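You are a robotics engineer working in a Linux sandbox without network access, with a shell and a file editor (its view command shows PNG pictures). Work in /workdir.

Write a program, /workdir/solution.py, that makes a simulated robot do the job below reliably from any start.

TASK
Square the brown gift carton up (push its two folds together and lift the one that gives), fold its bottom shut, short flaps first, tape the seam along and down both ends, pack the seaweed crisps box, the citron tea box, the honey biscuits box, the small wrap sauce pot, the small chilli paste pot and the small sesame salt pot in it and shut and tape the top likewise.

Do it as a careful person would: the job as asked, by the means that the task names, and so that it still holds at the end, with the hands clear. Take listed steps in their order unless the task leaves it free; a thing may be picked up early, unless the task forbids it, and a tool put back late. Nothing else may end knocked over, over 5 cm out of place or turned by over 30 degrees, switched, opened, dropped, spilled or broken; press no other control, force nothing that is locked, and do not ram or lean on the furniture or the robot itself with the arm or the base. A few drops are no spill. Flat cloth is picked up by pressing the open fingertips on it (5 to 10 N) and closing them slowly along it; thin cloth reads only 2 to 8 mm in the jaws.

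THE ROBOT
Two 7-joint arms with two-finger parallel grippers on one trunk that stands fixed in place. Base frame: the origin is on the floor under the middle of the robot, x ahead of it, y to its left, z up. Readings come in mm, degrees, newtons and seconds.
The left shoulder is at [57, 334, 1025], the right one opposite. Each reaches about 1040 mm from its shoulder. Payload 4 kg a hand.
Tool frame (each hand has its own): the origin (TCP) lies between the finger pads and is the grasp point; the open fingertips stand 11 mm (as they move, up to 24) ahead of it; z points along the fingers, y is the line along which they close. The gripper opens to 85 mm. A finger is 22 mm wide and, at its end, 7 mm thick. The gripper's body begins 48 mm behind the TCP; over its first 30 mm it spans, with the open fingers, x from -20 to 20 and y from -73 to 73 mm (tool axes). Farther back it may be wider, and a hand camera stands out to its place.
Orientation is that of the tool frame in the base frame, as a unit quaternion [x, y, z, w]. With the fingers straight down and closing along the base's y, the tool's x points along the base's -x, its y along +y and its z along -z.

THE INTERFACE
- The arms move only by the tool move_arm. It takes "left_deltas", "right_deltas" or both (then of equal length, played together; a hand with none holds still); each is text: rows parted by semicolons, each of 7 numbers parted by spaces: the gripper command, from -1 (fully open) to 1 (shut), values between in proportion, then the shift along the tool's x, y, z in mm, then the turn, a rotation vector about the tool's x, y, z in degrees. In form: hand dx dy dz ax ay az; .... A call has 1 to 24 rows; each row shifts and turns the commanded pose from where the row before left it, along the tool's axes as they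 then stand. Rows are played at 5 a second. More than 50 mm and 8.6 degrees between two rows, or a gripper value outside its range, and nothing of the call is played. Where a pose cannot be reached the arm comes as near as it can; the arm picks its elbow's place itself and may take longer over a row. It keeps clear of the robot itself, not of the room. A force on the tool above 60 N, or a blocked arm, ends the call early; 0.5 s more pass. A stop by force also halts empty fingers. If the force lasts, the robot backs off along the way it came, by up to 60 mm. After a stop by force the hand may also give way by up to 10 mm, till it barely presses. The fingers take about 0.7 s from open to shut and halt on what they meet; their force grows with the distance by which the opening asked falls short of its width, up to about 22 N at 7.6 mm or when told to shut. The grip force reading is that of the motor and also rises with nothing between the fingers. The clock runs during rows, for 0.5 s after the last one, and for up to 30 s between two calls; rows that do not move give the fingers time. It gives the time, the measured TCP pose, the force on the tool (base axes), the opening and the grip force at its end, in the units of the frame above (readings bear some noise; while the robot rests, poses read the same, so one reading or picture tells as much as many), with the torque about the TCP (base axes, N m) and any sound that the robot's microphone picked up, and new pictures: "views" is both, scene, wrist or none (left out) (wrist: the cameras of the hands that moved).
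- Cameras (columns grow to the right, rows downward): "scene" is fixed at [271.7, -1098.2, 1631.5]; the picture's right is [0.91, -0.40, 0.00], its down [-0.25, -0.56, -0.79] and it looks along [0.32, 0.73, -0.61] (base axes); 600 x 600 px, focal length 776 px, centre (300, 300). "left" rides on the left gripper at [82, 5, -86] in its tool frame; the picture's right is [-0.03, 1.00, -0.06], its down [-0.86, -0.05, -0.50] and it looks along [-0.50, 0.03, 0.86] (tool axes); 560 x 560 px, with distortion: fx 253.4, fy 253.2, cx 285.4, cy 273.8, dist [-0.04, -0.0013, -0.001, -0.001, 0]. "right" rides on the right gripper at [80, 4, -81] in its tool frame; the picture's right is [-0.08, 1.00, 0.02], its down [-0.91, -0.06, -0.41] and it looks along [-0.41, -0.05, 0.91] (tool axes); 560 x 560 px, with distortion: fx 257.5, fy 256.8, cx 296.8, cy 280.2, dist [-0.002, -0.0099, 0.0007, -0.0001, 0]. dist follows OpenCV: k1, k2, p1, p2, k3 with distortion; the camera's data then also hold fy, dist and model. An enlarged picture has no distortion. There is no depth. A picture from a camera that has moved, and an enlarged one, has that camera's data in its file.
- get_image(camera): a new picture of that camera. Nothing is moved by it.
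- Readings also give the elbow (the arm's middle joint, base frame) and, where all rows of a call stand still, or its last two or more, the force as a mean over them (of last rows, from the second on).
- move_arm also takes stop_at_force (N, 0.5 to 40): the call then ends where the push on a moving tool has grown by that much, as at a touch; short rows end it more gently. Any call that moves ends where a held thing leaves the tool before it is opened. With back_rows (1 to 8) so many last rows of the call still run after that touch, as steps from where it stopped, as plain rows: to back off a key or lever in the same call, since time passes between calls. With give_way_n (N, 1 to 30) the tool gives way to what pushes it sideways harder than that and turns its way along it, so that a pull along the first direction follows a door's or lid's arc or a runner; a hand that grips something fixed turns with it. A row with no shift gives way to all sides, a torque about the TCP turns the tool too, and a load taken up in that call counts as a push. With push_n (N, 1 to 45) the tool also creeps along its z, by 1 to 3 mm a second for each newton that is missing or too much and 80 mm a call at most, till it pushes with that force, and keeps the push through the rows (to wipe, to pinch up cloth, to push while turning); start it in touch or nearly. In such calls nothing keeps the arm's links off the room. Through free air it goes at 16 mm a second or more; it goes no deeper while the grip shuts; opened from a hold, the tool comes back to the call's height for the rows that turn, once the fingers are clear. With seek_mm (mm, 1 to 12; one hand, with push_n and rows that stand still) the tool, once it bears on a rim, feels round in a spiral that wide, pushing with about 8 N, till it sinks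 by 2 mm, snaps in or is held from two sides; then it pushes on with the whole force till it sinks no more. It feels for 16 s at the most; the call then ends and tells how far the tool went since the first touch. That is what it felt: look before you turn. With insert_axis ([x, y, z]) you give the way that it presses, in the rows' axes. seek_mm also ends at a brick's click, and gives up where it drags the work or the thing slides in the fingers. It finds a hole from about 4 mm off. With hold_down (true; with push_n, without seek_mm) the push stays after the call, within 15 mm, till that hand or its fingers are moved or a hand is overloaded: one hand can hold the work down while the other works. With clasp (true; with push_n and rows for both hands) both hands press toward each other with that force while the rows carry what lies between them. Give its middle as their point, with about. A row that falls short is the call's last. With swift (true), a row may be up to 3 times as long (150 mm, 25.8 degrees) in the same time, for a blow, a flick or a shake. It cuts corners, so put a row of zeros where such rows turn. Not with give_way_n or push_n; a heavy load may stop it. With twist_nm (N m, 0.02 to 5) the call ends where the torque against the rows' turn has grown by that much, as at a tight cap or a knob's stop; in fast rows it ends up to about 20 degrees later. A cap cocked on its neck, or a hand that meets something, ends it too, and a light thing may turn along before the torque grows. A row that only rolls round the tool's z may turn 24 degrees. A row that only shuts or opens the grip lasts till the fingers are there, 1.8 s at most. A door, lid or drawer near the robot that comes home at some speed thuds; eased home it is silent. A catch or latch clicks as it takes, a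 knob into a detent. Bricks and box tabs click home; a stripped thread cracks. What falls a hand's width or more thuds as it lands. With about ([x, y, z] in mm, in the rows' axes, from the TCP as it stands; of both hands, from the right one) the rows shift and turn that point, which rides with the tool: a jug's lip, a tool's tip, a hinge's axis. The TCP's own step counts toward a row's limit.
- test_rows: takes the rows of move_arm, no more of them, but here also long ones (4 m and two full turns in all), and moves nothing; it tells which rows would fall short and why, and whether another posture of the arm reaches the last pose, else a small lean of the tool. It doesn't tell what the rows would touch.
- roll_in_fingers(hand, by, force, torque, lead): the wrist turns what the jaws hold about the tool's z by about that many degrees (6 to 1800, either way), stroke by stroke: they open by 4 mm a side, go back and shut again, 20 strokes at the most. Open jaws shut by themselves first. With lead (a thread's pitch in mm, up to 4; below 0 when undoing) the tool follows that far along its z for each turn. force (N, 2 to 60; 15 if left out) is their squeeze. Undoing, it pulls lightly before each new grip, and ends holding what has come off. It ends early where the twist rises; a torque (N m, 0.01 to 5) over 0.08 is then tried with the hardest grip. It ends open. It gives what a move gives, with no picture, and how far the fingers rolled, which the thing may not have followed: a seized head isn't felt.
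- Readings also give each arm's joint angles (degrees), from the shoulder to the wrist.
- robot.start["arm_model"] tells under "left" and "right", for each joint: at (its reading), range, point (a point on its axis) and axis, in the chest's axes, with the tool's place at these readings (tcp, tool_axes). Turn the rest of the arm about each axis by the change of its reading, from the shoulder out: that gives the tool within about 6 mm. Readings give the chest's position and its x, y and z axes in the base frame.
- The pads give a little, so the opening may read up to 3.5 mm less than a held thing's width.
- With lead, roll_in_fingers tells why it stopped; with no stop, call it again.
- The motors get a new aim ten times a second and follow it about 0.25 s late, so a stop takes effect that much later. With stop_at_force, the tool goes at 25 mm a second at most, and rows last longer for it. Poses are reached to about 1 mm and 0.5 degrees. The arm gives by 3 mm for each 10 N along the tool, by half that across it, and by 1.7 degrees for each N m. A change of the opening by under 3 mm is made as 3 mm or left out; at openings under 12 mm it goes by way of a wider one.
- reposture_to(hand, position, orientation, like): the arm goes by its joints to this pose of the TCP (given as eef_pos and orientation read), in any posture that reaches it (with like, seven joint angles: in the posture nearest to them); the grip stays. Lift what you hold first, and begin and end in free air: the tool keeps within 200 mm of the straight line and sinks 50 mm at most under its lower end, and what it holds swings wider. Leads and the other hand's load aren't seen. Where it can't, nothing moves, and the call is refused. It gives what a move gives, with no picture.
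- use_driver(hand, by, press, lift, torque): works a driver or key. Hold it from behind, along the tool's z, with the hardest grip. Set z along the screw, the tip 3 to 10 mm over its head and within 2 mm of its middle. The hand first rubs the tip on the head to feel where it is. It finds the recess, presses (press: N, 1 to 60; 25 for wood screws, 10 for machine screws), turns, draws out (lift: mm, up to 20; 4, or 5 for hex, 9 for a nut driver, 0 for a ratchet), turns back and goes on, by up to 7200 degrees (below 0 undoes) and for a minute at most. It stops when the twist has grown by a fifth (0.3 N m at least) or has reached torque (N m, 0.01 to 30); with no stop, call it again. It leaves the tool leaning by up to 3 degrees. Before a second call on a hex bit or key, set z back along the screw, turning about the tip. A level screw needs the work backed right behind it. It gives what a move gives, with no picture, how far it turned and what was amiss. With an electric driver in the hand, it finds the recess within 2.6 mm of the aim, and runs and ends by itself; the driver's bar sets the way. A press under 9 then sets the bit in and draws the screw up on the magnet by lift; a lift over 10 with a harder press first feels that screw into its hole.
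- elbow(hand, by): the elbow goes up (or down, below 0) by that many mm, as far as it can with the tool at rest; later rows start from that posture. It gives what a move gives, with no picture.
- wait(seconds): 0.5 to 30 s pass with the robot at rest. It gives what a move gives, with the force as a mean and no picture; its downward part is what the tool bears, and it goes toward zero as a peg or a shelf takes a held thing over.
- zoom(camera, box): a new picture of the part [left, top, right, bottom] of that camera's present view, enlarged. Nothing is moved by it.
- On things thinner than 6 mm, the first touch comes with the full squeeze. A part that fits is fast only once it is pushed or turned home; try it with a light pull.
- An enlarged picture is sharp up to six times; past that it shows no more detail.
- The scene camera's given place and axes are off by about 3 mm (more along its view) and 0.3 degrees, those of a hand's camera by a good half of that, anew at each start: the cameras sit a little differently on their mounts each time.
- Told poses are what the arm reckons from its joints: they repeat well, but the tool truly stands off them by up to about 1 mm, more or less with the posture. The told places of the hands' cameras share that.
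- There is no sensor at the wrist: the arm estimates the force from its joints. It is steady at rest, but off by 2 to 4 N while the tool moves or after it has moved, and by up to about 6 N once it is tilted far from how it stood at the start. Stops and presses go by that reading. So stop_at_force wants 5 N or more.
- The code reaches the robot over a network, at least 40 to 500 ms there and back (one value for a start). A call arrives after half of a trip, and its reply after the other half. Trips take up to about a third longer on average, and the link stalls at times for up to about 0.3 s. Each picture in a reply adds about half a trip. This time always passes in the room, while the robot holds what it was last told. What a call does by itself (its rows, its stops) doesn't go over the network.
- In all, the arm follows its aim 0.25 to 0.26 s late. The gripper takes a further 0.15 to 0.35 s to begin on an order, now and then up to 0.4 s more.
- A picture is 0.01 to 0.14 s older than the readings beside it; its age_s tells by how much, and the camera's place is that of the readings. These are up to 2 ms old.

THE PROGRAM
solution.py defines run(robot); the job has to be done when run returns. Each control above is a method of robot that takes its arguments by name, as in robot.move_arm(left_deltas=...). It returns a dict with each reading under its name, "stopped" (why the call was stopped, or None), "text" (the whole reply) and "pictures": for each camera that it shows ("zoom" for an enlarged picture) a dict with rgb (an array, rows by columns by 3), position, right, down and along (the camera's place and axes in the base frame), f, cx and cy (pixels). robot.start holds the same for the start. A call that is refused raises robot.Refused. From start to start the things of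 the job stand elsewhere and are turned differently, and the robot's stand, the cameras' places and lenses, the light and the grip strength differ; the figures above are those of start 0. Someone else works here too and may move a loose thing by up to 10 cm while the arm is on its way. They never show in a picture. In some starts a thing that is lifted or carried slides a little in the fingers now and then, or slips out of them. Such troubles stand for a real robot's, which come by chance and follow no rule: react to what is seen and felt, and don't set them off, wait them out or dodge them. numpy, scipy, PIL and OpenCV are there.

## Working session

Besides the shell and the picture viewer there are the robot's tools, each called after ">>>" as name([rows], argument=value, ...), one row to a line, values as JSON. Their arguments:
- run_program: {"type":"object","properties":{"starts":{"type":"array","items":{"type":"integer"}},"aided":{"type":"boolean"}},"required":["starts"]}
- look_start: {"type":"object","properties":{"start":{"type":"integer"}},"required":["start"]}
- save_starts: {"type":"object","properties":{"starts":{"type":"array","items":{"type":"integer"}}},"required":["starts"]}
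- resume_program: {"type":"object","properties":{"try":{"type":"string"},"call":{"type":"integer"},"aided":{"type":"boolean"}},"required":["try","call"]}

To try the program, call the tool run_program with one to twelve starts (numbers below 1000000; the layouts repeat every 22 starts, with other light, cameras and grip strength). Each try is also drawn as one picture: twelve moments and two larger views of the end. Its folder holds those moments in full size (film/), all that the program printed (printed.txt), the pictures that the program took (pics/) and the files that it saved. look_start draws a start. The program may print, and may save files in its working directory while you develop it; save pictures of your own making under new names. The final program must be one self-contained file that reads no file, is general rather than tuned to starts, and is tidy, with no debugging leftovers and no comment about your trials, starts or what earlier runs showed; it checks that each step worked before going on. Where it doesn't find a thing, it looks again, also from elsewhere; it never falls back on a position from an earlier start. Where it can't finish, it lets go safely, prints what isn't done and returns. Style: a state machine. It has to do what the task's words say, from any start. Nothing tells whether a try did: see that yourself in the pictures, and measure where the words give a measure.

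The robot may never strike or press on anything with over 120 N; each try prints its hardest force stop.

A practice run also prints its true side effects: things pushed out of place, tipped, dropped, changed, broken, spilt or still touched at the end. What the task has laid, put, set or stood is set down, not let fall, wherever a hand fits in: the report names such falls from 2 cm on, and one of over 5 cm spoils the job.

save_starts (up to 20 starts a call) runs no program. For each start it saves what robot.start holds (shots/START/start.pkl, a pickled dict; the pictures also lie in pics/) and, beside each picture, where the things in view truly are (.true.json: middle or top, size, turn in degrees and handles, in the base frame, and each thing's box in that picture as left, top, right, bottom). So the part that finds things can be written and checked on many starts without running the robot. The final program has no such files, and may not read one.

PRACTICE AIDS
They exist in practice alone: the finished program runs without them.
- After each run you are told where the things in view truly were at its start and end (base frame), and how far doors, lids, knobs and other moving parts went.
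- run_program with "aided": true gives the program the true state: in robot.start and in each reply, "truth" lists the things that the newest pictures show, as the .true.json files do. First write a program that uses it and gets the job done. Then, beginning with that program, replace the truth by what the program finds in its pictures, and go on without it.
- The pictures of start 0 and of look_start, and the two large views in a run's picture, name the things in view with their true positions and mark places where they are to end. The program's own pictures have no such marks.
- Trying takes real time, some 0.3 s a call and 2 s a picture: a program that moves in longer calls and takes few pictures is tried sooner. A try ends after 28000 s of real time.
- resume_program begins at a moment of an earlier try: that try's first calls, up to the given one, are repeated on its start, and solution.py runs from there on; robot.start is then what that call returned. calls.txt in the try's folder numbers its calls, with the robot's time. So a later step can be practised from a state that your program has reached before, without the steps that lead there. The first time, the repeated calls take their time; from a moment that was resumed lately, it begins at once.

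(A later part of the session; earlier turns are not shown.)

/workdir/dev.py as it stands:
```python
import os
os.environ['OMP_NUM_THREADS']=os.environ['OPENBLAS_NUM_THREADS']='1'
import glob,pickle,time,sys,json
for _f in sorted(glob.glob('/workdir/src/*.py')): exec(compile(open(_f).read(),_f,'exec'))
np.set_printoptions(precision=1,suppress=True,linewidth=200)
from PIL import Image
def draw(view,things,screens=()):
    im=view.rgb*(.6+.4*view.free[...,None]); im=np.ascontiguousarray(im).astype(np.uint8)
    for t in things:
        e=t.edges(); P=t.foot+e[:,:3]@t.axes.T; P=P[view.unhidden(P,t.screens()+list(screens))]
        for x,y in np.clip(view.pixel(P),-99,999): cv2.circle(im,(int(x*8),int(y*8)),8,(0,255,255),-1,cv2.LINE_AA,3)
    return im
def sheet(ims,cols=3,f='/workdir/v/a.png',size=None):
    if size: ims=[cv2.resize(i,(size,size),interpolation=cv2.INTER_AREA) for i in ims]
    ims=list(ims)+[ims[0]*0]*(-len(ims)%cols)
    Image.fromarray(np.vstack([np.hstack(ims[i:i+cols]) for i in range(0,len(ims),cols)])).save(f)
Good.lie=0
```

```bash
cd /workdir && cat src/e_bench.py && sed -n 165,260p src/d_things.py
```

```text
# ---------------------------------------------------------------- the bench

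def places_round(thing, reach, step, yaws):
    """Rows of (x, y, z, yaw) round a thing."""
    span = steps(-reach, reach, step)
    return np.array(list(product(thing.foot[0] + span, thing.foot[1] + span, thing.foot[2:], yaws)))


def at_places(balls, places):
    return carried(np.array(balls, float), places[:, :3], Rotation.from_rotvec(np.radians(places[:, 3:]) * UP).as_matrix())


def moved(thing, foot, yaw):
    thing = deepcopy(thing)
    thing.foot, thing.yaw = np.array(foot, float), yaw
    return thing


class Bench:
    """What stands on the table, and the ways of looking at it and reaching for it."""

    def __init__(self, robot):
        self.rig = Rig(robot)
        self.table = self.sign = self.tray = self.gun = self.carton = None
        self.guesses, self.goods, self.packed, self.held = [], [], 0, {}
        self.doubted = np.zeros(3)

    def things(self):
        things = [self.table, self.sign, self.tray, self.gun, self.carton] + self.goods
        return [thing for thing in things if thing and thing not in self.held.values()]

    def solids(self, *but):
        """All that a hand has to keep off; with the carton go its contents and the guesses at how it now stands."""
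        more = [] if self.carton in but else [self.carton.slot(i) for i in range(self.packed)] + self.guesses
        return [solid for thing in self.things() + more if thing not in but for solid in thing.solids()]

    def inward(self, points):
        """How far the points lie inside the table's front edge."""
        return (points[..., :3] - self.table.foot) @ self.table.axes[:, 0]

    def strain(self, hand, wrists, places):
        """How far the worst of these places of the wrist lies outside an easy reach."""
        wrists = at_places(np.column_stack([wrists, np.zeros(len(wrists))]), places)[..., :3]
        distance = norm(wrists - self.rig.arm[hand].shoulder)
        return np.abs(distance - np.clip(distance, 330, 680)).max(1)

    def homeward(self, hand, point, swing=0):
        return heading(yaw_of(self.rig.arm[hand].shoulder - point) + swing)

    def plan(self, hand, way, ranges, solids, **options):
        choice, merit = self.rig.best(hand, way, ranges, solids, **options)
        if merit < WORST_MERIT:
            raise Trouble('the %s hand has no room or reach for its work' % hand)
        return choice

    def reach(self, hand, poses, width=None, alone=True, others=None, then=None):
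        """Bring the hand to the first of the poses; alone, the other hand makes way for it."""
        rig, other = self.rig, OTHER[hand]
        if alone and gap_to_balls(rig.swept(hand, poses), rig.balls(other)) < 70:
            self.park(other)
        if width is not None:
            rig.jaws(**{hand: width})
        rig.approach(hand, poses, self.solids(), others, then)

    def expect(self, hand, pose, complaint):
        if norm(self.rig.pose(hand)[0] - pose[0]) > 9:
            raise Trouble(complaint)

    def park(self, hand):
        rest = self.rig.arm[hand].shoulder + (380, -190 * SIDE[hand], 60), leaning(-X, 15)
        self.rig.approach(hand, [rest, rest], self.solids())

    def withdraw(self, hand):
        """Draw the hand back from whatever it is near, the clearest way that the arm can go."""
        rig = self.rig
        position, axes = pose = rig.aim[hand] = rig.pose(hand)
        ways = unit([-axes[:, 2], UP - axes[:, 2], UP])
        balls = carried(rig.hand(hand), position + ways[:, None] * np.array([[0], [15], [40], [80], [130]]), axes)
        gaps = np.minimum(gap_to_solids(balls, self.solids()), gap_to_balls(balls, rig.balls(OTHER[hand])))
        if gaps[0, 0] < 25:
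            ease = [rig.arm[hand].follow([pose, shifted(pose, 130 * way)], rig.posture(hand))[1][0] for way in ways]
            merit = np.minimum(gaps, 20).sum(1) + 0.5 * np.clip(ease, -20, 20)
            with suppress(Trouble):
                rig.shift(hand, 130 * ways[merit.argmax()], step=12)

    def gaze(self, hand, point, radius, swing=0, slants=(35, 25, 45, 12), alone=True):
        """Go and take a picture of what lies round the point."""
        def way(slant, more):
            toward = self.homeward(hand, point, swing + more)
            axes = leaning(toward, slant + 14)
            return [(point + 380 * (UP * cosd(slant) + toward * sind(slant)) - axes @ EYE, axes)] * 2

        others = None if alone else self.rig.balls(OTHER[hand])
        choice = self.plan(hand, way, (slants, (0, 20, -20, 40, -40)), self.solids(), width=85, wanted=35, others=others)
        self.reach(hand, way(*choice), 85, alone)
        return self.rig.view(hand, point, radius)

    def screens(self, thing):
        """Solids that may hide the thing."""
        return self.carton.screens() if isinstance(thing, (Good, Gun)) else []

    def locate(self, guesses, hands=HANDS):
        """Look for a thing that may have been moved; of several guesses at it, gives the one that fits best."""
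        views, first = [], guesses[0]
        for attempt, (reach, swing) in enumerate(((110, 15), (160, 45), (220, -25))):
            for hand, side in zip(hands[::-1], (1, -1)):
                views.append(self.gaze(hand, first.middle(), first.RADIUS + reach - 50, side * swing, alone=len(hands) > 1))
            found = deepcopy(guesses)
            for thing in found:
                thing.seek(views, reach, min(thing.SWING * (attempt + 1), 180), screens=self.screens(thing))
                thing.refine(views)
            thing = max(found, key=lambda thing: thing.score + 0.03 * (thing is found[0]))
            if thing.score > thing.SURE:
                return thing
        raise Trouble('the %s is not to be found' % first.NAME)

    def confirm(self, thing, *hands, rise=False, correct=True):
        """A last look from close by, to see that the thing has not been moved and to correct its place.

        A poor view raises a doubt only once; it is overruled if the thing is then found in the same place.
        """
        views = [self.rig.view(hand, thing.middle(), thing.RADIUS) for hand in hands]
        seen = deepcopy(thing)
        seen.seek(views, thing.RADIUS / 2, min(thing.SWING, 12), rise, self.screens(thing))
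        shift, spin = seen.foot - thing.foot, (seen.yaw - thing.yaw) * bool(thing.SWING)
        plain = correct and seen.score > 0.27
        if seen.score < 0.6 * thing.SURE or norm(shift) > (12 if plain else 20) or abs(spin) > 8:
            if plain or norm(thing.foot - self.doubted) > 5:
                self.doubted = thing.foot
                raise Trouble('the %s is not where it was' % thing.NAME)
        trust = np.clip(25 * norm(shift) / thing.RADIUS, 0.4, 1) * plain
        thing.foot, thing.yaw, self.doubted = thing.foot + trust * shift, thing.yaw + trust * spin, np.zeros(3)

    def find_carton(self):
        """Look for the carton as it should stand; till it is taped, a knock may also have skewed it."""
        carton = self.carton
        if isinstance(carton, Carton):
            carton.let_go()
        try:
            self.carton = self.locate(self.guesses + [carton])
        except Trouble:
            if not isinstance(carton, Carton) or carton.floored or carton.sealed:
                raise
            self.carton = self.locate([carton.flat().opened(corner) for corner in range(14, 120, 15)])
        self.guesses = []
        return self.carton

    def find_fallen_gun(self, centres):
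        """Look round each of the centres from three sides, and then more closely at what has been found."""
        floor, sides = self.table.foot[2], ((-45, (35, 45, 25)), (0, (8, 18, 28, 55)), (45, (35, 45, 25)))
        for x, y, _ in centres:
            gun = FallenGun((x, y, floor), 0)
            with suppress(Trouble):
                for reach, order in ((320, sides), (180, sides[::-1]), (180, sides)):
                    gun.search([self.gaze('right', gun.middle(), reach, *side) for side in order], reach, floor, self.rig.random)
                    if reach < 320 and not 0.8 < gun.score / gun.SURE < 1.4:
                        break
                if gun.score > gun.SURE:
                    return gun
        raise Trouble('the tape gun is not to be found')

    def find_goods(self, views, probe, count):
        """The best matches round the probe for goods of its kind that lie as it does, outside the carton."""
        places, found = places_round(probe, 130, 5, np.unique(steps(-probe.SWING, probe.SWING, 10))), []
        places[:, 2] = self.floor(places)
        scores = probe.rate(views, places, probe.BLUR)
        scores[(np.abs((places[:, :3] - self.carton.foot) @ self.carton.axes)[:, :2] < (120, 95)).all(1)] = -9
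        for _ in range(count + 7):
            for other in self.goods + found:
                scores[norm(places[:, :2] - other.foot[:2]) < (40 if other.score > other.SURE else 12)] = -9
            place = places[scores.argmax()]
            found.append(moved(probe, place[:3], place[3]))
            found[-1].settle(views, screens=self.screens(probe))
            found[-1].refine(views)
            found[-1].score += 0.3 * (found[-1].stands_out(views) - 0.7)
        return [good for good in found if good.score > good.SURE]

    def find_all_goods(self, spots, fallen=False):
        """Look for the goods that are still to be packed: on the tray, round the given spots, then farther afield.

        Where one may have fallen, each place is looked at from three sides, for goods that lie in any way.
        """
        missing = {Pot: max(3 - self.packed, 0), Box: min(6 - self.packed, 3)}
        around = [self.tray.foot + (x, y, 0) for x, y in ((0, -190), (210, -190), (210, 30), (0, 190), (210, 250))]
        around += [self.carton.foot + (x, y, 0) for x, y in ((200, -40), (0, -220), (-140, 60))]
        self.goods = []
        for i, centre in enumerate([self.tray.foot, *spots, self.tray.foot, *around]):
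            hand, wary = 'left' if centre[1] > -200 else 'right', fallen or i > 0
            sides, views = ((0, (20, 35, 50, 5)), (-60, (35, 25, 12)), (60, (35, 25, 12))), []
            for side in sides[:3 if wary else 1]:
                with suppress(Trouble):
                    views.append(self.gaze(hand, centre + 40 * UP, 190, *side))
            probes = [kind(centre, 0, lie) for kind in missing if missing[kind] and views for lie in range(len(kind.LIES) if wary else 1)]
            found = [good for probe in probes for good in self.find_goods(views, probe, missing[type(probe)])]
            for good in sorted(found, key=lambda good: -good.score):
                if missing[type(good)] and all(norm(good.foot - other.foot) > 38 for other in self.goods):
                    missing[type(good)] -= 1
                    self.goods.append(good)
            if not any(missing.values()):
                return
        raise Trouble('not all goods are to be found')

    def floor(self, points):
        """The height at which a thing stands at each point."""
        on_tray = (np.abs((points[..., :3] - self.tray.foot) @ self.tray.axes)[..., :2] < (90, 125)).all(-1)
        return self.table.foot[2] + 4 * on_tray

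    def take(self, hand, thing, width):
        """Grip the thing as firmly as it will bear; it then counts as part of the hand."""
        rig = self.rig
        if not (rig.nip(hand, width) if isinstance(thing, Box) else rig.squeeze(hand, width, 7 if isinstance(thing, Pot) else width)):
            rig.jaws(**{hand: min(85, max(width, rig.width(hand)) + 12)})
            raise Trouble('the %s is not properly between the fingers' % thing.NAME)
        position, axes = rig.aim[hand]
        self.held[hand] = thing
        rig.load[hand] = carried(thing.balls(), axes.T @ (thing.foot - position), axes.T @ thing.axes)

    def release(self, hand, width):
        self.rig.jaws(**{hand: width})
        self.rig.load[hand] = NO_BALLS
        self.held.pop(hand, None)


                tried = centres + 0.5 * (rotations @ change[:, :3, None])[..., 0], rotations @ spins
                rated = self.rate_poses(views, edges, floor, *tried, blur)
                better = rated > scores
                centres[better], rotations[better], scores[better] = tried[0][better], tried[1][better], rated[better]
        self.axes, self.score = rotations[scores.argmax()], scores.max()
        self.foot, self.yaw = centres[scores.argmax()] - self.axes @ self.HANDLE.centre, yaw_of(self.axes[:, 0])


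class Good(Thing):
    """One of the six goods. A grip is a width and the yaws toward which the hand may lean with it.

    A lie is a turn of its body and the height of its middle; the first is upright, the others come of a fall.
    """
    BLUR, HEIGHT = 3, 36

    def __init__(self, foot, yaw, lie=0):
        super().__init__(foot, yaw)
        self.lie = lie

    def body(self):
        axes, height = self.LIES[self.lie]
        return height * UP - axes[:, 2] * self.HEIGHT / 2, axes

    def shape(self):
        return placed(self.SOLIDS, *self.body())

    def balls(self):
        return carried(self.BALLS, *self.body())

    def grasp(self, azimuth, tilt):
        origin, axes = self.body()
        return self.at(*origin + 31 * axes[:, 2]), self.axes @ axes @ leaning(heading(azimuth), tilt)

    def stands_out(self, views):
        """The share of its outline across which the hue changes."""
        points = np.vstack([outline(solid, 6)[:, :3] for solid in self.solids()])
        changes = [0]
        for view in views:
            hull = points[cv2.convexHull(view.pixel(points).astype(np.float32), returnPoints=False)[:, 0]]
            rim = line(*hull, hull[0], spacing=4)[:, :3]
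            rim = rim[view.read(view.free, rim) > 0.9]
            if len(rim):
                inside, outside = np.log(view.read(view.rgb, rim + np.multiply.outer((-0.15, 0.15), rim - self.middle())) + 10)
                changes += list((inside - outside).std(1) > 0.1)
        return np.mean(changes)

    def lettering(self, views):
        """Above zero if the views show print on what is taken for its top, below zero if they show none."""
        origin, axes = self.body()
        points = np.array([self.at(*origin + axes @ (x, y, self.HEIGHT)) for x, y in product(steps(-14, 14, 1.5), repeat=2)])
        facing = [view for view in views if unit(view.eye - self.foot) @ self.axes @ axes[:, 2] > 0.3]
        return sum(norm(view.read(view.maps[0], points)).mean() - 0.2 for view in facing)

    def refine(self, views):
        """Of the two ends of a good that lies tipped over, the printed one is its top."""
        if self.lie and type(self)(self.foot, self.yaw + 180, self.lie).lettering(views) > self.lettering(views):
            self.yaw += 180


class Box(Good):
    NAME, RADIUS, SWING, SURE = 'box', 70, 90, 0.46
    SOLIDS = [block((0, 0, 18), (72, 46, 36))]
    BALLS = np.array(list(product((-29, 0, 29), (-16, 16), (9, 27), (9,))), float)
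    GRIPS = (46, (0, 180)), (72, (90, 270))
    LIES = (np.eye(3), 18), (turn(X, 90), 23), (turn(X, 90) @ turn(UP, 90), 36)

    def edges(self):
        edges = outline(self.shape()[0], 3)
        return edges[edges[:, 2] > edges[:, 2].max() - 1]


class Pot(Good):
    NAME, RADIUS, SURE = 'pot', 60, 0.41
    SOLIDS = [block((0, 0, 18), (53, 14, 36), turn(UP, yaw)) for yaw in range(0, 180, 45)]
    BALLS = np.array([(*(18 * heading(yaw) + z * UP), 9) for yaw in range(0, 360, 45) for z in (9, 27)])
    GRIPS = ((54, range(0, 360, 18)),)
    LIES = (np.eye(3), 18), (turn(X, 90), 27)

    @property
    def SWING(self):
        return 180 * self.lie

    def edges(self):
        origin, axes = self.body()
        rims = np.vstack([circle(z * UP, radius, spacing=3) for z, radius in ((0, 25), (self.HEIGHT, 27))])
        rims = np.hstack([origin + rims[:, :3] @ axes.T, rims[:, 3:] @ axes.T])
        return rims[rims[:, 2] > 24]


class FlatCarton(Thing):
    """The folded carton: x runs from its left fold to its right one, y toward its top flaps."""
    NAME, RADIUS, BLUR = 'flat carton', 230, 8

    def shape(self):
        return [block((0, 0, 6), (370, 252, 12))]
```

```bash
cd /workdir && cat runs/095_start128/log.txt | head -40; time ./py pw.py runs/095*/w_304.pkl runs/095*/w_312.pkl runs/095*/w_320.pkl runs/095*/w_329.pkl runs/095*/w_375.pkl runs/095*/w_422.pkl runs/094*/w_*
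```

```text
231 PACK t=636 real=778
   236 confirm pot [629.1 195.6 740.1] -1.4 s=0.62 err [3.1 0.6 -0.9] -42
   245 confirm carton [638.5 -131.7 736.1] -84.9 s=0.36 n=2 c=92 err [-2.5 -2.2 -1.9] fb=90.2 lw=87.6 rw=87.6
   251 packed True pot [638.8 -131.2 739.6] 17.2 s=0.57 err [-2.2 -3.2 -1.4] -66
251 PACK t=685 real=834
   254 confirm pot [639.5 276.8 740.1] -14.1 s=0.65 err [-1.5 -1.2 -0.9] 79
   261 STRAY 5 right pack:662 [-76. 12. -53. 93. 4. 66. 24.] [-72. 11. -48. 92. 2. 66. 25.]
267 PACK t=732 real=884
   272 confirm pot [565.8 82.4 736.1] -31.4 s=0.49 err [-0.2 3.4 -0.9] -83
   281 pack:662 heard: thud
DROPPED 285 small wrap sauce pot from [-165.4 -27.7 197.9] to [-163.1 -30.6 18.9] tilt 0
FAILED 285 Trouble('dropped') pack:662 reach:63 approach:291 travel:156
285 !PACK t=774 real=927
286 INSPECT t=778 real=928
   293 locate carton [643.1 -128.3 736.1] -85.2 s=0.31 c=92 err [2.1 0.2 -1.9] lb=89.9 lw=87.6 rw=87.6
293 COUNT_GOODS t=793 real=943
   296 packed False pot [635.2 -79. 743.1] 1.7 s=0.10 err [-5.8 49. 2.1] -81
   329 goods pot0 0.73 err [0.3 0.1 -0.9] 72; box0 0.69 err [0.1 -0.1 -0.9] -1; box0 0.66 err [-0.2 -0.4 -0.9] 0; box0 0.61 err [-0.7 -0.1 -0.9] -0; pot1 0.48 err [-102.9 -121.2 -4.9] -9;
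329 PACK t=922 real=1077
   334 confirm pot [598.3 211.3 736.1] 79.0 s=0.47 err [-75.7 -141.7 -4.9] -3
FAILED 334 Trouble('the pot is not where it was') pack:661 pick_up:677 g:54 confirm:130
334 !PACK t=942 real=1095
334 INSPECT t=942 real=1095
   340 locate carton [642.9 -128.3 736.1] -85.2 s=0.31 c=92 err [1.9 0.2 -1.9] lb=89.9 lw=87.6 rw=87.6
340 COUNT_GOODS t=958 real=1110
   342 packed False pot [635.4 -79.1 743.1] 0.9 s=0.09 err [-5.6 48.9 2.1] -82
   375 goods pot0 0.73 err [0.3 0.1 -0.9] 72; box0 0.69 err [0.3 -0.4 -0.9] -1; box0 0.64 err [-0.2 -0.6 -0.9] 0; box0 0.60 err [-0.7 -0.4 -0.9] -0; pot1 0.43 err [-104.4 -126.6 -4.9] -9;
375 PACK t=1084 real=1239
   380 confirm pot [597.2 209.8 736.1] 79.4 s=0.47 err [-76.8 -143.2 -4.9] -3
FAILED 380 Trouble('the pot is not where it was') pack:661 pick_up:677 g:54 confirm:130
380 !PACK t=1103 real=1257
380 INSPECT t=1103 real=1257
   386 locate carton [642.5 -128.4 736.1] -85.4 s=0.30 c=93 err [1.5 0.1 -1.9] lb=89.9 lw=87.6 rw=87.6
386 COUNT_GOODS t=1118 real=1272
   388 packed False pot [636.1 -78.7 743.1] 6.4 s=0.10 err [-4.9 49.3 2.1] -77
   REFUSED reposture_to left [-33. 45. 8. 74. -53. 84. 122.] [22. 44. 6. 76. -107. -22. 82.]
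   422 goods pot0 0.73 err [0.3 0.1 -0.9] 79; box0 0.71 err [0.1 0.1 -0.9] -1; box0 0.66 err [-0.2 -0.4 -0.9] 0; box0 0.63 err [-0.7 -0.1 -0.9] -0; pot1 0.46 err [-103.9 -124.7 -4.9] -8;
422 PACK t=1247 real=1403
   427 confirm pot [597.4 209.7 736.1] 80.9 s=0.47 err [-76.6 -143.3 -4.9] -1
FAILED 427 Trouble('the pot is not where it was') pack:661 pick_up:677 g:54 confirm:130
box 0 on box0: 0.57/1.0 0.52/1.0 on pot0: 0.29/0.8 0.28/0.8 true: 0.61/0.9 0.62/0.9 0.66/1.0 0.66/1.0 0.69/1.0 0.68/1.0
box 1 on box0: 0.47/0.9 0.42/0.9
box 2 true: 0.59/1.0 0.60/1.0
pot 0 on box0: 0.28/0.8 0.26/0.8 true: 0.37/0.5 0.39/0.5 0.39/0.5 0.39/0.5 0.58/0.7 0.59/0.7
pot 1 on box0: 0.26/0.8 phantom: 0.48/0.6 0.46/0.6 true: 0.50/1.0
094_start121/w_372.pkl box 2 0.59 d=1.8 letters 0.12 -0.03 out 0.98
094_start121/w_380.pkl box 2 0.60 d=1.5 letters 0.13 -0.03 out 0.98
094_start121/w_388.pkl pot 1 0.50 d=3.4 letters 0.00 -0.01 out 0.99
real	0m46.191s
user	1m17.246s
sys	0m5.308s
```

```bash
cd /workdir && cat os.py; ./py os.py 1 runs/095_start128/o_329_count_goods.jpg
```

```text
from dev import *
ims=[]
for f in sys.argv[2:]:
    im=np.array(Image.open(f).convert('RGB')); n=im.shape[1]//im.shape[0]; ims+=np.split(im[:,:n*im.shape[0]],n,1)
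c=int(sys.argv[1]); sheet(ims,c,size=min(500,1400//c))
```

View /workdir/v/a.png

```text
read_image /workdir/v/a.png failed: ret.returncode=1, ret.stderr=b'convert: the picture is 500x6000 pixels; each side may be at most 4096\n'
```

```bash
cd /workdir && ./py os.py 4 runs/095_start128/o_329_count_goods.jpg
```

```text
(no output)
```

View /workdir/v/a.png

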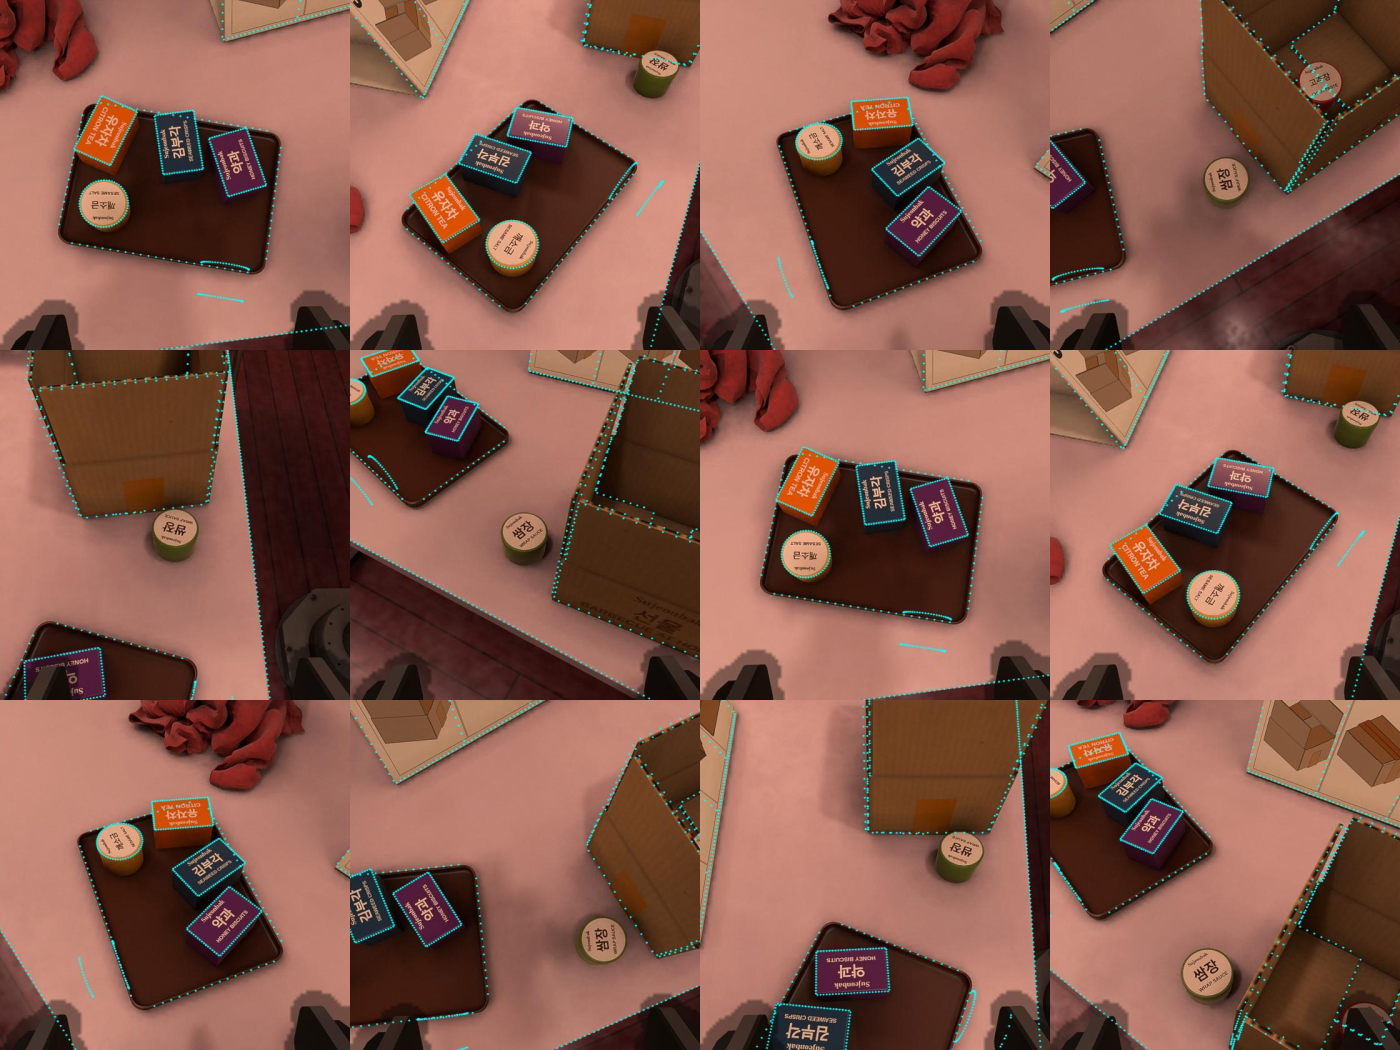

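```bash
cd /workdir && cat src/c_sight.py; cat ph.py
```

```text
# ---------------------------------------------------------------- sight

class View:
    """A picture without distortion, its camera, and a map of its edges that leaves out the robot."""

    def __init__(self, picture, robot_balls):
        self.rgb = picture['rgb'].astype(np.float32)
        self.eye = np.asarray(picture['position'], float)
        self.axes = np.column_stack([picture[key] for key in ('right', 'down', 'along')])
        self.focal, self.middle = picture['f'], np.array([picture['cx'], picture['cy']]) - 0.5
        rows, columns = self.rgb.shape[:2]
        pixels = np.stack(np.meshgrid(np.arange(2, columns, 5), np.arange(2, rows, 5)), -1)
        rays = unit(np.dstack([(pixels - self.middle) / self.focal, np.ones(pixels.shape[:2])])) @ self.axes.T
        to_ball, radius = robot_balls[:, :3] - self.eye, robot_balls[:, 3] + 5
        ahead = to_ball @ self.axes[:, 2] > 25
        hidden = (rays @ to_ball[ahead].T > np.sqrt(np.abs(norm(to_ball) ** 2 - radius ** 2))[ahead]).any(-1)
        self.free = cv2.resize((~hidden).astype(np.float32), (columns, rows))
        self.red = np.clip(2.5 * np.log((self.rgb[..., 0] + 5) / (self.rgb[..., 1] + 15)) - 1.1, 0, 1) * self.free
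        self.maps = {0: self.edge_map() * self.free[..., None]}

    def edge_map(self):
        """Each edge as a vector at twice the angle of its normal, of length up to 1 whatever its contrast."""
        smooth = cv2.GaussianBlur(np.log(self.rgb + 40), (0, 0), 1.1)
        gx, gy = cv2.Sobel(smooth, -1, 1, 0, scale=1 / 8), cv2.Sobel(smooth, -1, 0, 1, scale=1 / 8)
        xx, xy, yy = (gx * gx).sum(2), (gx * gy).sum(2), (gy * gy).sum(2)
        scale = cv2.dilate(xx + yy, np.ones((5, 5))) + 12 * np.median(xx + yy) + 1e-4
        return np.dstack([(xx - yy) / scale, 2 * xy / scale])

    def pixel(self, points):
        local = (points - self.eye) @ self.axes
        return self.focal * local[..., :2] / np.maximum(local[..., 2:], 1e-2) + self.middle

    def read(self, image, points):
        """The image's values at the points; zero outside the picture."""
        pixels = np.clip(self.pixel(points), -9, 9999).astype(np.float32)
        values = cv2.remap(image, pixels.reshape(-1, pixels.shape[-2], 2), None, cv2.INTER_LINEAR)
        return values.reshape(points.shape[:-1] + image.shape[2:])

    def unhidden(self, points, solids):
        seen = np.ones(len(points), bool)
        for solid in solids:
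            start, ray = (points - solid.centre) @ solid.axes, (self.eye - points) @ solid.axes + 1e-9
            a, b = (solid.half - 0.4 - start) / ray, (0.4 - solid.half - start) / ray
            seen &= np.maximum(np.minimum(a, b).max(1), 0) > np.minimum(np.maximum(a, b).min(1), 1)
        return seen

    def match(self, points, directions, blur):
        """How well the picture bears out an edge at each point (-1 to 1), within about blur mm."""
        sigma = blur * self.focal / norm(points.reshape(-1, 3)[::7].mean(0) - self.eye)
        level = int(np.clip(np.round(2 * np.log2(sigma + 1e-3) + 1), 0, 10))
        if level not in self.maps:
            sigma = 2 ** ((level - 1) / 2)
            self.maps[level] = cv2.GaussianBlur(self.maps[0], (0, 0), sigma) * np.hypot(1, sigma / 2).item()
        edges = self.read(self.maps[level], points)
        dx, dy = np.moveaxis(self.pixel(points + directions) - self.pixel(points), -1, 0)
        agreement = (edges[..., 0] * (dy * dy - dx * dx) - edges[..., 1] * 2 * dx * dy) / (dx * dx + dy * dy + 1e-9)
        return np.tanh(1.3 * agreement)


def line(*corners, spacing=9):
    """Points along a chain of straight edges, each with its direction: rows of six numbers."""
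    parts = []
    for a, b in zip(np.array(corners[:-1], float), np.array(corners[1:], float)):
        count = max(1, int(norm(b - a) / spacing))
        points = a + (b - a) * (np.arange(count)[:, None] + 0.5) / count
        parts.append(np.hstack([points, np.tile(unit(b - a), (count, 1))]))
    return np.vstack(parts)


def circle(centre, radius, spacing=7):
    angles = np.linspace(0, 360, int(2 * np.pi * radius / spacing), endpoint=False)
    return np.array([(*(centre + radius * heading(a)), *heading(a + 90)) for a in angles])


def outline(solid, spacing=9):
    """The edges of a solid, but for very short ones."""
    parts = []
    for axis in np.flatnonzero(solid.half > 5):
        count = int(np.ceil(2 * solid.half[axis] / spacing))
        grid = np.array(list(product((2 * np.arange(count) + 1) / count - 1, (-1, 1), (-1, 1))))
        points = solid.centre + np.roll(grid, axis, 1) * solid.half @ solid.axes.T
        parts.append(np.hstack([points, np.tile(solid.axes[:, axis], (len(points), 1))]))
    return np.vstack(parts)


class Thing:
    """Something on the table: its foot point, its yaw, and its shape in its own upright frame."""
    NAME, RADIUS, SWING, BLUR, SURE = 'thing', 200, 30, 6, 0.2

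    def __init__(self, foot, yaw):
        self.foot, self.yaw, self.angle, self.score = np.array(foot, float), float(yaw), {}, 0.0

    @property
    def axes(self):
        return turn(UP, self.yaw)

    def at(self, x, y, z):
        return self.foot + self.axes @ (x, y, z)

    def middle(self):
        return np.mean([solid.centre for solid in self.solids()], 0)

    def shape(self):
        """Solids that hold the thing."""
        raise NotImplementedError

    def solids(self):
        return placed(self.shape(), self.foot, self.axes)

    def edges(self):
        return np.vstack([outline(solid) for solid in self.shape()])

    def screens(self):
        """Solids that hide its own edges."""
        return self.solids()

    def rate(self, views, places, blur, screens=()):
        """For each place (x, y, z, yaw), the share of the thing's edges that the views bear out."""
        edges, axes, screens = self.edges(), self.axes, self.screens() + list(screens)
        spins = Rotation.from_rotvec(np.radians(places[:, 3:]) * UP).as_matrix().transpose(0, 2, 1)
        total, seen, expected = np.zeros(len(places)), np.zeros(len(places)), 1
        for view in views:
            shown = edges[view.unhidden(self.foot + edges[:, :3] @ axes.T, screens)]
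            shown = shown[np.random.default_rng(0).permutation(len(shown))[:max(70, 120000 // len(places))]]
            weights = norm(np.cross(unit(self.foot + shown[:, :3] @ axes.T - view.eye), shown[:, 3:] @ axes.T))
            expected += weights.sum()
            for first in range(0, len(places) if len(shown) else 0, 4000):
                part = slice(first, first + 4000)
                points = shown[:, :3] @ spins[part] + places[part, None, :3]
                total[part] += view.match(points, shown[:, 3:] @ spins[part], blur) @ weights
                seen[part] += view.read(view.free, points) @ weights
        return total / (0.7 * seen + 0.3 * expected)

    def settle(self, views, blurs=(3, 1.5, 0.7), rise=False, screens=()):
        """Move the thing to where it fits best nearby; with rise, also up or down."""
        lever = np.radians(norm(self.edges()[:, :2]).max())
        moves = np.array(list(product((0, -1, 1), (0, -1, 1), (0, -1, 1) if rise else (0,), (0, -1 / lever, 1 / lever))))
        for blur in blurs:
            for _ in range(6):
                places = np.append(self.foot, self.yaw) + np.vstack([moves * blur / 3, moves * blur])
                scores = self.rate(views, places, blur, screens)
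                best = scores.argmax()
                self.foot, self.yaw, self.score = places[best, :3], places[best, 3], scores[best]
                if best == 0:
                    break
        return self.score

    def seek(self, views, reach, swing, rise=False, screens=()):
        """Search within reach (x, y) and swing of the thing's present place."""
        blur, lever = self.BLUR, np.radians(norm(self.edges()[:, :2]).mean())
        spans = [np.unique(steps(-r, r, 1.5 * blur)) for r in np.broadcast_to(reach, 2)]
        moves = np.array(list(product(*spans, (0,), np.unique(steps(-swing, swing, 1.7 * blur / lever)))))
        starts = [np.append(self.foot, self.yaw)]
        places = starts[0] + moves
        scores = self.rate(views, places, blur, screens)
        for _ in range(4):
            starts.append(places[scores.argmax()])
            scores[norm((places - starts[-1]) * (1, 1, 1, lever)) < 3 * blur] = -9
        fits = []
        for place in starts:
            self.foot, self.yaw = place[:3], place[3]
            self.settle(views, (0.6 * blur, 1.5), rise, screens)
            fits.append((self.score, self.foot, self.yaw))
        self.score, self.foot, self.yaw = max(fits, key=lambda fit: fit[0])
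        return self.settle(views, (0.7,), rise, screens)

    def tune(self, views, name, values, blur=1.2, screens=()):
        """Set one of the thing's own angles to the value that fits best."""
        scores = []
        for self.angle[name] in values:
            scores.append(self.rate(views, np.append(self.foot, self.yaw)[None], blur, screens)[0])
        self.angle[name] = values[int(np.argmax(scores))]
        return self.angle[name]

    def refine(self, views):
        """Fit the thing's own angles, if it has any."""


# true and phantom matches of goods
from dev import *
def sides(g,v):
    e=g.edges(); P=g.foot+e[:,:3]@g.axes.T; m=v.match(P[None],(e[:,3:]@g.axes.T)[None],0.7)[0]
    return m
def job(f):
    raws,things,before,T=pickle.load(open(f,'rb')); v=View(*raws[-1]); B=Bench.__new__(Bench); B.table,B.sign,B.tray=things[:3]; B.carton=[t for t in things if 'carton' in t.NAME][0]; out=[]
    for kind in (Box,Pot):
        sure=kind.SURE; probe=kind(B.tray.foot,0); found=[]
        places = places_round(probe, 130, 5, np.unique(steps(-probe.SWING, probe.SWING, 10))); places[:, 2] = B.floor(places)
        scores = probe.rate([v], places, probe.BLUR)
        for _ in range(8):
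            for o in found: scores[norm(places[:, :2] - o.foot[:2]) < (40 if o.score > o.SURE else 12)] = -9
            p = places[scores.argmax()]; found.append(kind(p[:3], p[3])); found[-1].settle([v], screens=B.screens(probe))
        for g in found:
            d=min([norm(g.foot[:2]-t['centre'][:2]) for k,t in T.items() if k.endswith(kind.NAME) and 'goal' not in k]+[999])
            out.append((f,g,d,g.stands_out([v])))
    return out
if __name__=='__main__':
    from multiprocessing import Pool
    fs=sorted(f for n in('069','073','075','084') for t in('count_goods','survey') for f in glob.glob('runs/%s_*/v_*_%s.pkl'%(n,t)))
    R=sum(Pool(2).map(job,fs),[]); pickle.dump(R,open('/tmp/ph.pkl','wb'))
    for n in('box','pot'):
        for tag,sel in(('true',lambda d:d<4),('near',lambda d:4<=d<25),('phantom',lambda d:d>=25)):
            s=[r[1].score+.3*(r[3]-.5) for r in R if r[1].NAME==n and sel(r[2])]; print(n,tag,len(s),np.percentile(s,[0,1,5,25,50,75,95,99,100]).round(2).tolist())
```

```bash
cd /workdir && sed -n 1,100p src/f_job.py; echo ...; sed -n 570,777p src/f_job.py
```

```text
# ---------------------------------------------------------------- the job

FOLD_CONTACT = {'left': (9, 3.7), 'right': (20, 9.3)}
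FOLD_LEANS, FOLD_GAP = (20, 32, 44), 7
TAPE_WAY = ((175, -15, -52), (120, -46, -52), (120, 15, -30), (100, 12, 5), (-95, 12, 5), (-125, 15, 45),
            (-120, -48, 80), (-125, -52, 30), (-190, 40, 30))
CANTS, FULL_DROOP = (0, -10, 10), 48
RIGHTING = {0: CANTS, 90: (50,), -90: (-50,), 180: (76, -76)}
GOOD_TILTS = {'upright': (10, -12, 18, 0, 30, -20, 40), 'righting': (55, -35, 65, -42, 48), 'lying': (90, -90, 105, -105, 75, -75, -120)}


def fold_pose(flat, hand, lean, gap=0):
    """Shut fingers with one corner at the crease of a fold; pushed flat, the fold would only jam."""
    out, away = SIDE[hand] * flat.axes[:, 0], flat.axes[:, 1]
    slope, height = FOLD_CONTACT[hand]
    axes = frame((-UP * cosd(slope) - out * sind(slope)) * cosd(lean) + away * sind(lean), out * cosd(slope) - UP * sind(slope))
    corner = axes @ (-11, -7 * np.sign(axes[2, 1]), fingertip(0))
    return flat.at(SIDE[hand] * (185 + gap), 0, height) - corner, axes


def swung(flat, corner):
    """How far the right fold has swung from where it lay when the carton is opened to this angle."""
    proud = CARD * min(1, corner / 60)
    return flat.axes @ (160 * cosd(corner) + proud * sind(corner) - 160, 0, 160 * sind(corner) - proud * cosd(corner) - 5.6)


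class Job(Bench):
    """The states of the work. Each gives the name of the next one."""

    def __init__(self, robot):
        super().__init__(robot)
        self.grip = self.cant = self.gun_home = self.way_back = None
        self.surveys = self.slides = self.taped = 0
        self.gun_astray = False

    # ---- looking

    def survey(self):
        rig, views, aside = self.rig, [], 50 * (0, 1, -1)[self.surveys % 3]
        self.surveys += 1
        unknown = [block((900, 0, 440), (1100, 3000, 880)), block((1100, 0, 900), (660, 3000, 300))]
        for hand, across in (('right', -560), ('right', -290), ('left', 200), ('left', -20)):
            axes = leaning(unit(self.homeward(hand, np.array([560, across, 0])) - X), 27)
            pose = np.array([570, across + aside, 1150]) - axes @ EYE, axes
            rig.approach(hand, [pose, pose], unknown)
            views.append(rig.view(hand))
        flat = FlatCarton((650, -280, 740), -95)
        flat.seek(views, (150, 320), 45, rise=True)
        _, y, z = flat.foot
        self.table, self.sign = Table((490, y, z), 0), Sign((880, y, z), -90)
        self.tray, self.gun, self.carton = Tray((680, y + 380, z), 0), Gun((700, y - 280, z), 0), flat
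        for thing, reach, swing in ((self.table, (110, 0), 20), (self.sign, (130, 220), 45), (self.tray, 170, 90), (self.gun, 170, 70)):
            thing.seek(views, reach, swing)
        for thing in self.things():
            if thing.score < thing.SURE:
                raise Trouble('the %s is not to be found' % thing.NAME)
        self.table.ends = [(thing.foot - self.table.foot) @ self.table.axes[:, 1] + more for thing, more in ((self.gun, -170), (self.tray, 400))]
        self.find_all_goods([])
        return 'make_room'

    def inspect(self):
        """See how the carton stands, and go on with what is due."""
        carton = self.find_carton()
        if isinstance(carton, FlatCarton):
            return 'make_room'
        if carton.lying:
            return 'square_up' if carton.angle['corner'] < 79 and not self.taped else 'roll_over'
        if carton.sealed:
            return 'check_tape' if self.taped == carton.floored else 'roll_over'
        if carton.floored and self.packed < 6:
            return 'count_goods'
        if self.work_site()[1] > 25:
            return 'bring_back'
        if carton.angle['near'] > 20:
            return 'press_flaps' if carton.angle['far'] > 25 else 'fold_long_flaps'
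        return 'fold_short_flaps'

    # ---- squaring up

    def make_room(self):
        """Slide the flat carton to where both hands can get at its folds."""
        rig, flat = self.rig, self.carton
        places = places_round(flat, 80, 10, flat.yaw + steps(-30, 30, 5))
        change = places - np.append(flat.foot, flat.yaw)
        solids, rim = self.solids(flat, self.table), outline(FlatCarton.shape(flat)[0], 25)[::2, :4] * (1, 1, 0, 0) + (0, 0, 12, 0)
        merit = -norm(change * (0.04, 0.04, 0, 0.1)) - 6 * 2 ** self.slides * change.any(1)
        merit -= 0.5 * np.maximum(np.abs(places[:, 3] + 88) - 14, 0)
        merit += np.minimum(self.inward(at_places([(-185, 0, 0, 0), (15, -48, 0, 0), (185, 0, 0, 0)], places)).min(1) - 85, 0)
        for share in (0.5, 1):
            merit += 3 * np.minimum(gap_to_solids(at_places(rim, places - (1 - share) * change), solids) - 8, 0)
        for hand in HANDS:
            merits = []
            for lean in FOLD_LEANS:
                pose = fold_pose(FlatCarton((0, 0, 0), 0), hand, lean, FOLD_GAP)
                gap = gap_to_solids(at_places(carried(hand_balls(0), *pose), places), solids)
                merits.append(2 * np.minimum(gap - 9, 0) - 0.4 * self.strain(hand, [backed(pose, 310)[0]], places))
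            merit += np.max(merits, 0)
        change = change[merit.argmax()]
        if merit.max() < -25 and not self.gun_home:
            return 'draw_gun_aside'
...
            swing = carton.yaw - 90 + 65 * SIDE[hand] - yaw_of(self.homeward(hand, carton.foot))
            views.append(self.gaze(hand, carton.top(), 150, swing, (48, 56, 42)))
        nearby = [moved(carton, carton.at(error, 0, 0), carton.yaw) for error in steps(-6, 6, 0.5)]
        if max(min(near.tape_contrast(views)) for near in nearby) < 0.15:
            print('The tape does not cover the seam and both ends; taping again.')
            return 'press_flaps'
        self.taped += 1
        return 'finish' if carton.floored else 'roll_over'

    # ---- packing

    def handling(self, hand, good, width, azimuths, tilt, lift, but):
        """The best way down to the good with this grip, as a function, and its merit."""
        def way(azimuth):
            pose = good.grasp(azimuth, tilt)
            return [shifted(pose, lift * UP), pose]

        choice, merit = self.rig.best(hand, way, (azimuths,), self.solids(but), width + 11, wanted=7, fussy=0)
        return lambda: way(*choice), merit

    def transfer_plan(self, hand, good, start, end, lift):
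        """Merit, width, way to the start and way to the end of the best grip for moving the good."""
        plans, tilts = [(-np.inf,)], GOOD_TILTS['lying' if end.lie else 'righting' if start.lie else 'upright']
        for (rank, tilt), (width, azimuths) in product(enumerate(tilts), good.GRIPS):
            if max(plan[0] for plan in plans) < -5 - rank:
                put, merit = self.handling(hand, end, width, azimuths, tilt, lift, good)
                if merit > WORST_MERIT:
                    fetch, more = self.handling(hand, start, width, azimuths, tilt, 80, good)
                    plans.append((merit + more - rank, width, fetch, put))
        return max(plans, key=lambda plan: plan[0])

    def relay_spots(self, good, lie):
        """Free places on the table between the two arms, the most promising first; lying, the good turns its top to the robot."""
        places = places_round(self.carton, 330, 15, (0,))
        gap = gap_to_solids(at_places([(0, 0, 20, 45), (0, 0, 125, 80)], places), self.solids(self.table, good))
        merit = np.minimum(gap - 25, 0) + 2 * np.minimum(self.inward(places) - 60, 0)
        for hand, easy in (('left', 760), ('right', 660)):
            merit -= 0.3 * np.maximum(norm(places[:, :2] - self.rig.arm[hand].shoulder[:2]) - easy, 0)
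        for _ in range(4):
            foot = places[merit.argmax(), :3]
            merit[norm(places[:, :3] - foot) < 40] = -np.inf
            for swing in (0, -35, 35, 90) if lie or isinstance(good, Box) else (0,):
                yield type(good)(foot, yaw_of(self.homeward('right', foot)) + 90 + swing, lie)

    def is_packed(self, view):
        """Whether the view shows a good at the next free place in the carton."""
        slot = self.carton.slot(self.packed)
        foot = slot.foot
        return slot.seek([view], 12, min(slot.SWING, 10), screens=self.screens(slot)) > 0.28 and norm(slot.foot - foot) < 22

    def count_goods(self):
        """Find the goods that are still out; one that was on its way may have got into the carton after all."""
        if self.way_back and self.is_packed(self.gaze('right', self.carton.slot(self.packed).middle(), 90, slants=(5, 12, 20))):
            self.packed += 1
        self.find_all_goods([good.foot for good in self.goods if norm(good.foot - self.tray.foot) > 130], bool(self.way_back))
        if not self.goods:
            return 'inspect'
        return 'bring_back' if self.work_site()[1] > 25 else 'pack'

    def pack(self):
        """Put the next good in; what lies tipped over, or what neither hand can bring alone, goes by way of the table."""
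        slot = self.carton.slot(self.packed)
        kind, lift = type(slot), 197 + self.carton.foot[2] - slot.foot[2]
        goods = sorted((good for good in self.goods if isinstance(good, kind)), key=lambda good: good.foot[1])

        def prospect(good, spot):
            """The merit of the move that would follow one to the spot."""
            if not spot.lie:
                return self.transfer_plan('right', good, spot, slot, lift)[0] - 3
            upright = kind(spot.foot, spot.yaw + 90 * (spot.lie - 1))
            return max(self.transfer_plan(hand, good, spot, upright, 80)[0] for hand in HANDS) - 15

        def plans():
            for good in goods:
                for hand in HANDS[::-1]:
                    yield *self.transfer_plan(hand, good, good, slot, lift), hand, good, slot
                for spot in [spot for lie in sorted({0, good.lie}) for spot in self.relay_spots(good, lie)]:
                    onward = prospect(good, spot)
                    for hand in () if onward < WORST_MERIT else HANDS if good.lie else ('left',):
                        merit, *rest = self.transfer_plan(hand, good, good, spot, 80)
                        yield min(merit, onward), *rest, hand, good, spot

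        best = (-np.inf,)
        for tried, plan in enumerate(plans()):
            best = max(best, plan, key=lambda plan: plan[0])
            if best[0] > -14 - 2 * tried:
                break
        if best[0] < WORST_MERIT:
            raise Trouble('the hands have no room or reach for the next %s' % kind.NAME)
        _, width, fetch, put, hand, good, end = best
        self.reach(hand, fetch(), min(85, width + 13), then=put())
        self.pick_up(hand, good, width, fetch)
        self.reach(hand, put())
        if end is slot:
            self.confirm(self.carton, hand)
            slot.foot = self.carton.slot(self.packed).foot
        self.set_down(hand, put())
        if end is not slot:
            self.goods[self.goods.index(good)] = end
        elif self.is_packed(self.rig.view(hand, slot.middle(), 90)):
            self.goods.remove(good)
            self.packed += 1
        else:
            raise Trouble('the %s is not to be seen in the carton' % kind.NAME)
        return 'pack' if self.goods else 'inspect'

    def pick_up(self, hand, good, width, fetch):
        self.confirm(good, hand)
        self.rig.creep(hand, fetch()[1])
        self.take(hand, good, width)
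        self.way_back = fetch()
        self.rig.go(hand, fetch()[0], step=15)
        if self.rig.grip_force(hand) < 0.2:
            self.rig.load[hand] = NO_BALLS
            raise Trouble('the %s has not come up with the hand' % good.NAME)

    def set_down(self, hand, way):
        """Lower the good till it stands; on the last stretch it may slide in the fingers."""
        rig = self.rig
        rig.go(hand, shifted(way[1], 45 * UP), step=15)
        rig.creep(hand, shifted(way[1], 14 * UP))
        rig.load[hand] = NO_BALLS
        rig.go(hand, shifted(way[1], -2 * UP), step=3, stop_at_force=7)
        self.release(hand, rig.width(hand) + 8)
        rig.go(hand, way[0], step=15)

    # ---- ending and recovering

    def finish(self):
        for hand in HANDS:
            self.park(hand)

    def put_down(self):
        """Set down whatever is still held, and note where anything was lost."""
        rig = self.rig
        for hand, thing in list(self.held.items()):
            if thing is self.gun:
                self.gun_home, self.gun_astray = self.gun_home or deepcopy(thing), True
            if not len(rig.load[hand]):
                thing.foot = np.append(rig.pose(hand)[0][:2], thing.foot[2])
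                self.release(hand, min(85, rig.opening[hand] + 10))
            elif thing is self.gun:
                self.park('left')
                self.withdraw(hand)
                if isinstance(thing, FallenGun):
                    self.lay_gun_down()
                else:
                    self.stow_gun()
                    self.gun_home = deepcopy(self.gun)
            else:
                self.withdraw(hand)
                self.reach(hand, self.way_back)
                self.set_down(hand, self.way_back)

    def recover(self, state):
        """Get the hands free and clear after a Trouble; gives the state from which to try again."""
        rig = self.rig
        if state == 'survey':
            return state
        if state == 'fold_long_flaps' and rig.opening['left'] < 1:
            rig.jaws(left=14)
        if state != 'take_gun' or self.held:
            self.withdraw('left')
        self.put_down()
        self.withdraw('right')
        if self.gun_astray:
            with suppress(Trouble):
                self.find_carton()
            return 'fetch_gun'
        if state in ('draw_gun_aside', 'take_gun', 'stow_gun'):
            self.gun = self.locate([self.gun], ('right',))
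        return state if state == 'take_gun' else 'inspect'

    def give_up(self):
        """Let go safely: what cannot be put back is lowered onto whatever is under it."""
        with suppress(Trouble, self.rig.robot.Refused):
            self.put_down()
        for hand in HANDS:
            with suppress(Trouble, self.rig.robot.Refused):
                if hand in self.held:
                    self.rig.touch(hand, (self.table.foot[2] - self.rig.pose(hand)[0][2]) * UP)
                    self.release(hand, min(85, self.rig.width(hand) + 12))
                if self.table:
                    self.withdraw(hand)

    def undone(self):
        squared = isinstance(self.carton, Carton) and self.carton.angle['corner'] >= 79
        parts = {'squaring the carton up': squared, 'shutting and taping its bottom': self.taped > 0,
                 'packing %d of the six goods' % (6 - self.packed): self.packed == 6,
                 'shutting and taping its top': self.taped > 1, 'putting the tape gun back': not self.gun_home}
        return [part for part, done in parts.items() if not done]


def run(robot):
    job, state, failed, visits = Job(robot), 'survey', False, Counter()
    while state:
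        stage = state, job.taped, job.packed
        visits[stage] += 1
        if visits[stage] > (20 if state == 'inspect' else 10):
            break
        try:
            state, failed = job.recover(state) if failed else getattr(job, state)(), False
        except (Trouble, robot.Refused) as trouble:
            print('Trouble in %s: %s' % (state, trouble))
            failed = True
    if state:
        job.give_up()
    print('Not done: %s.' % '; '.join(job.undone()) if job.undone() else 'The carton is packed, shut and taped.')
```

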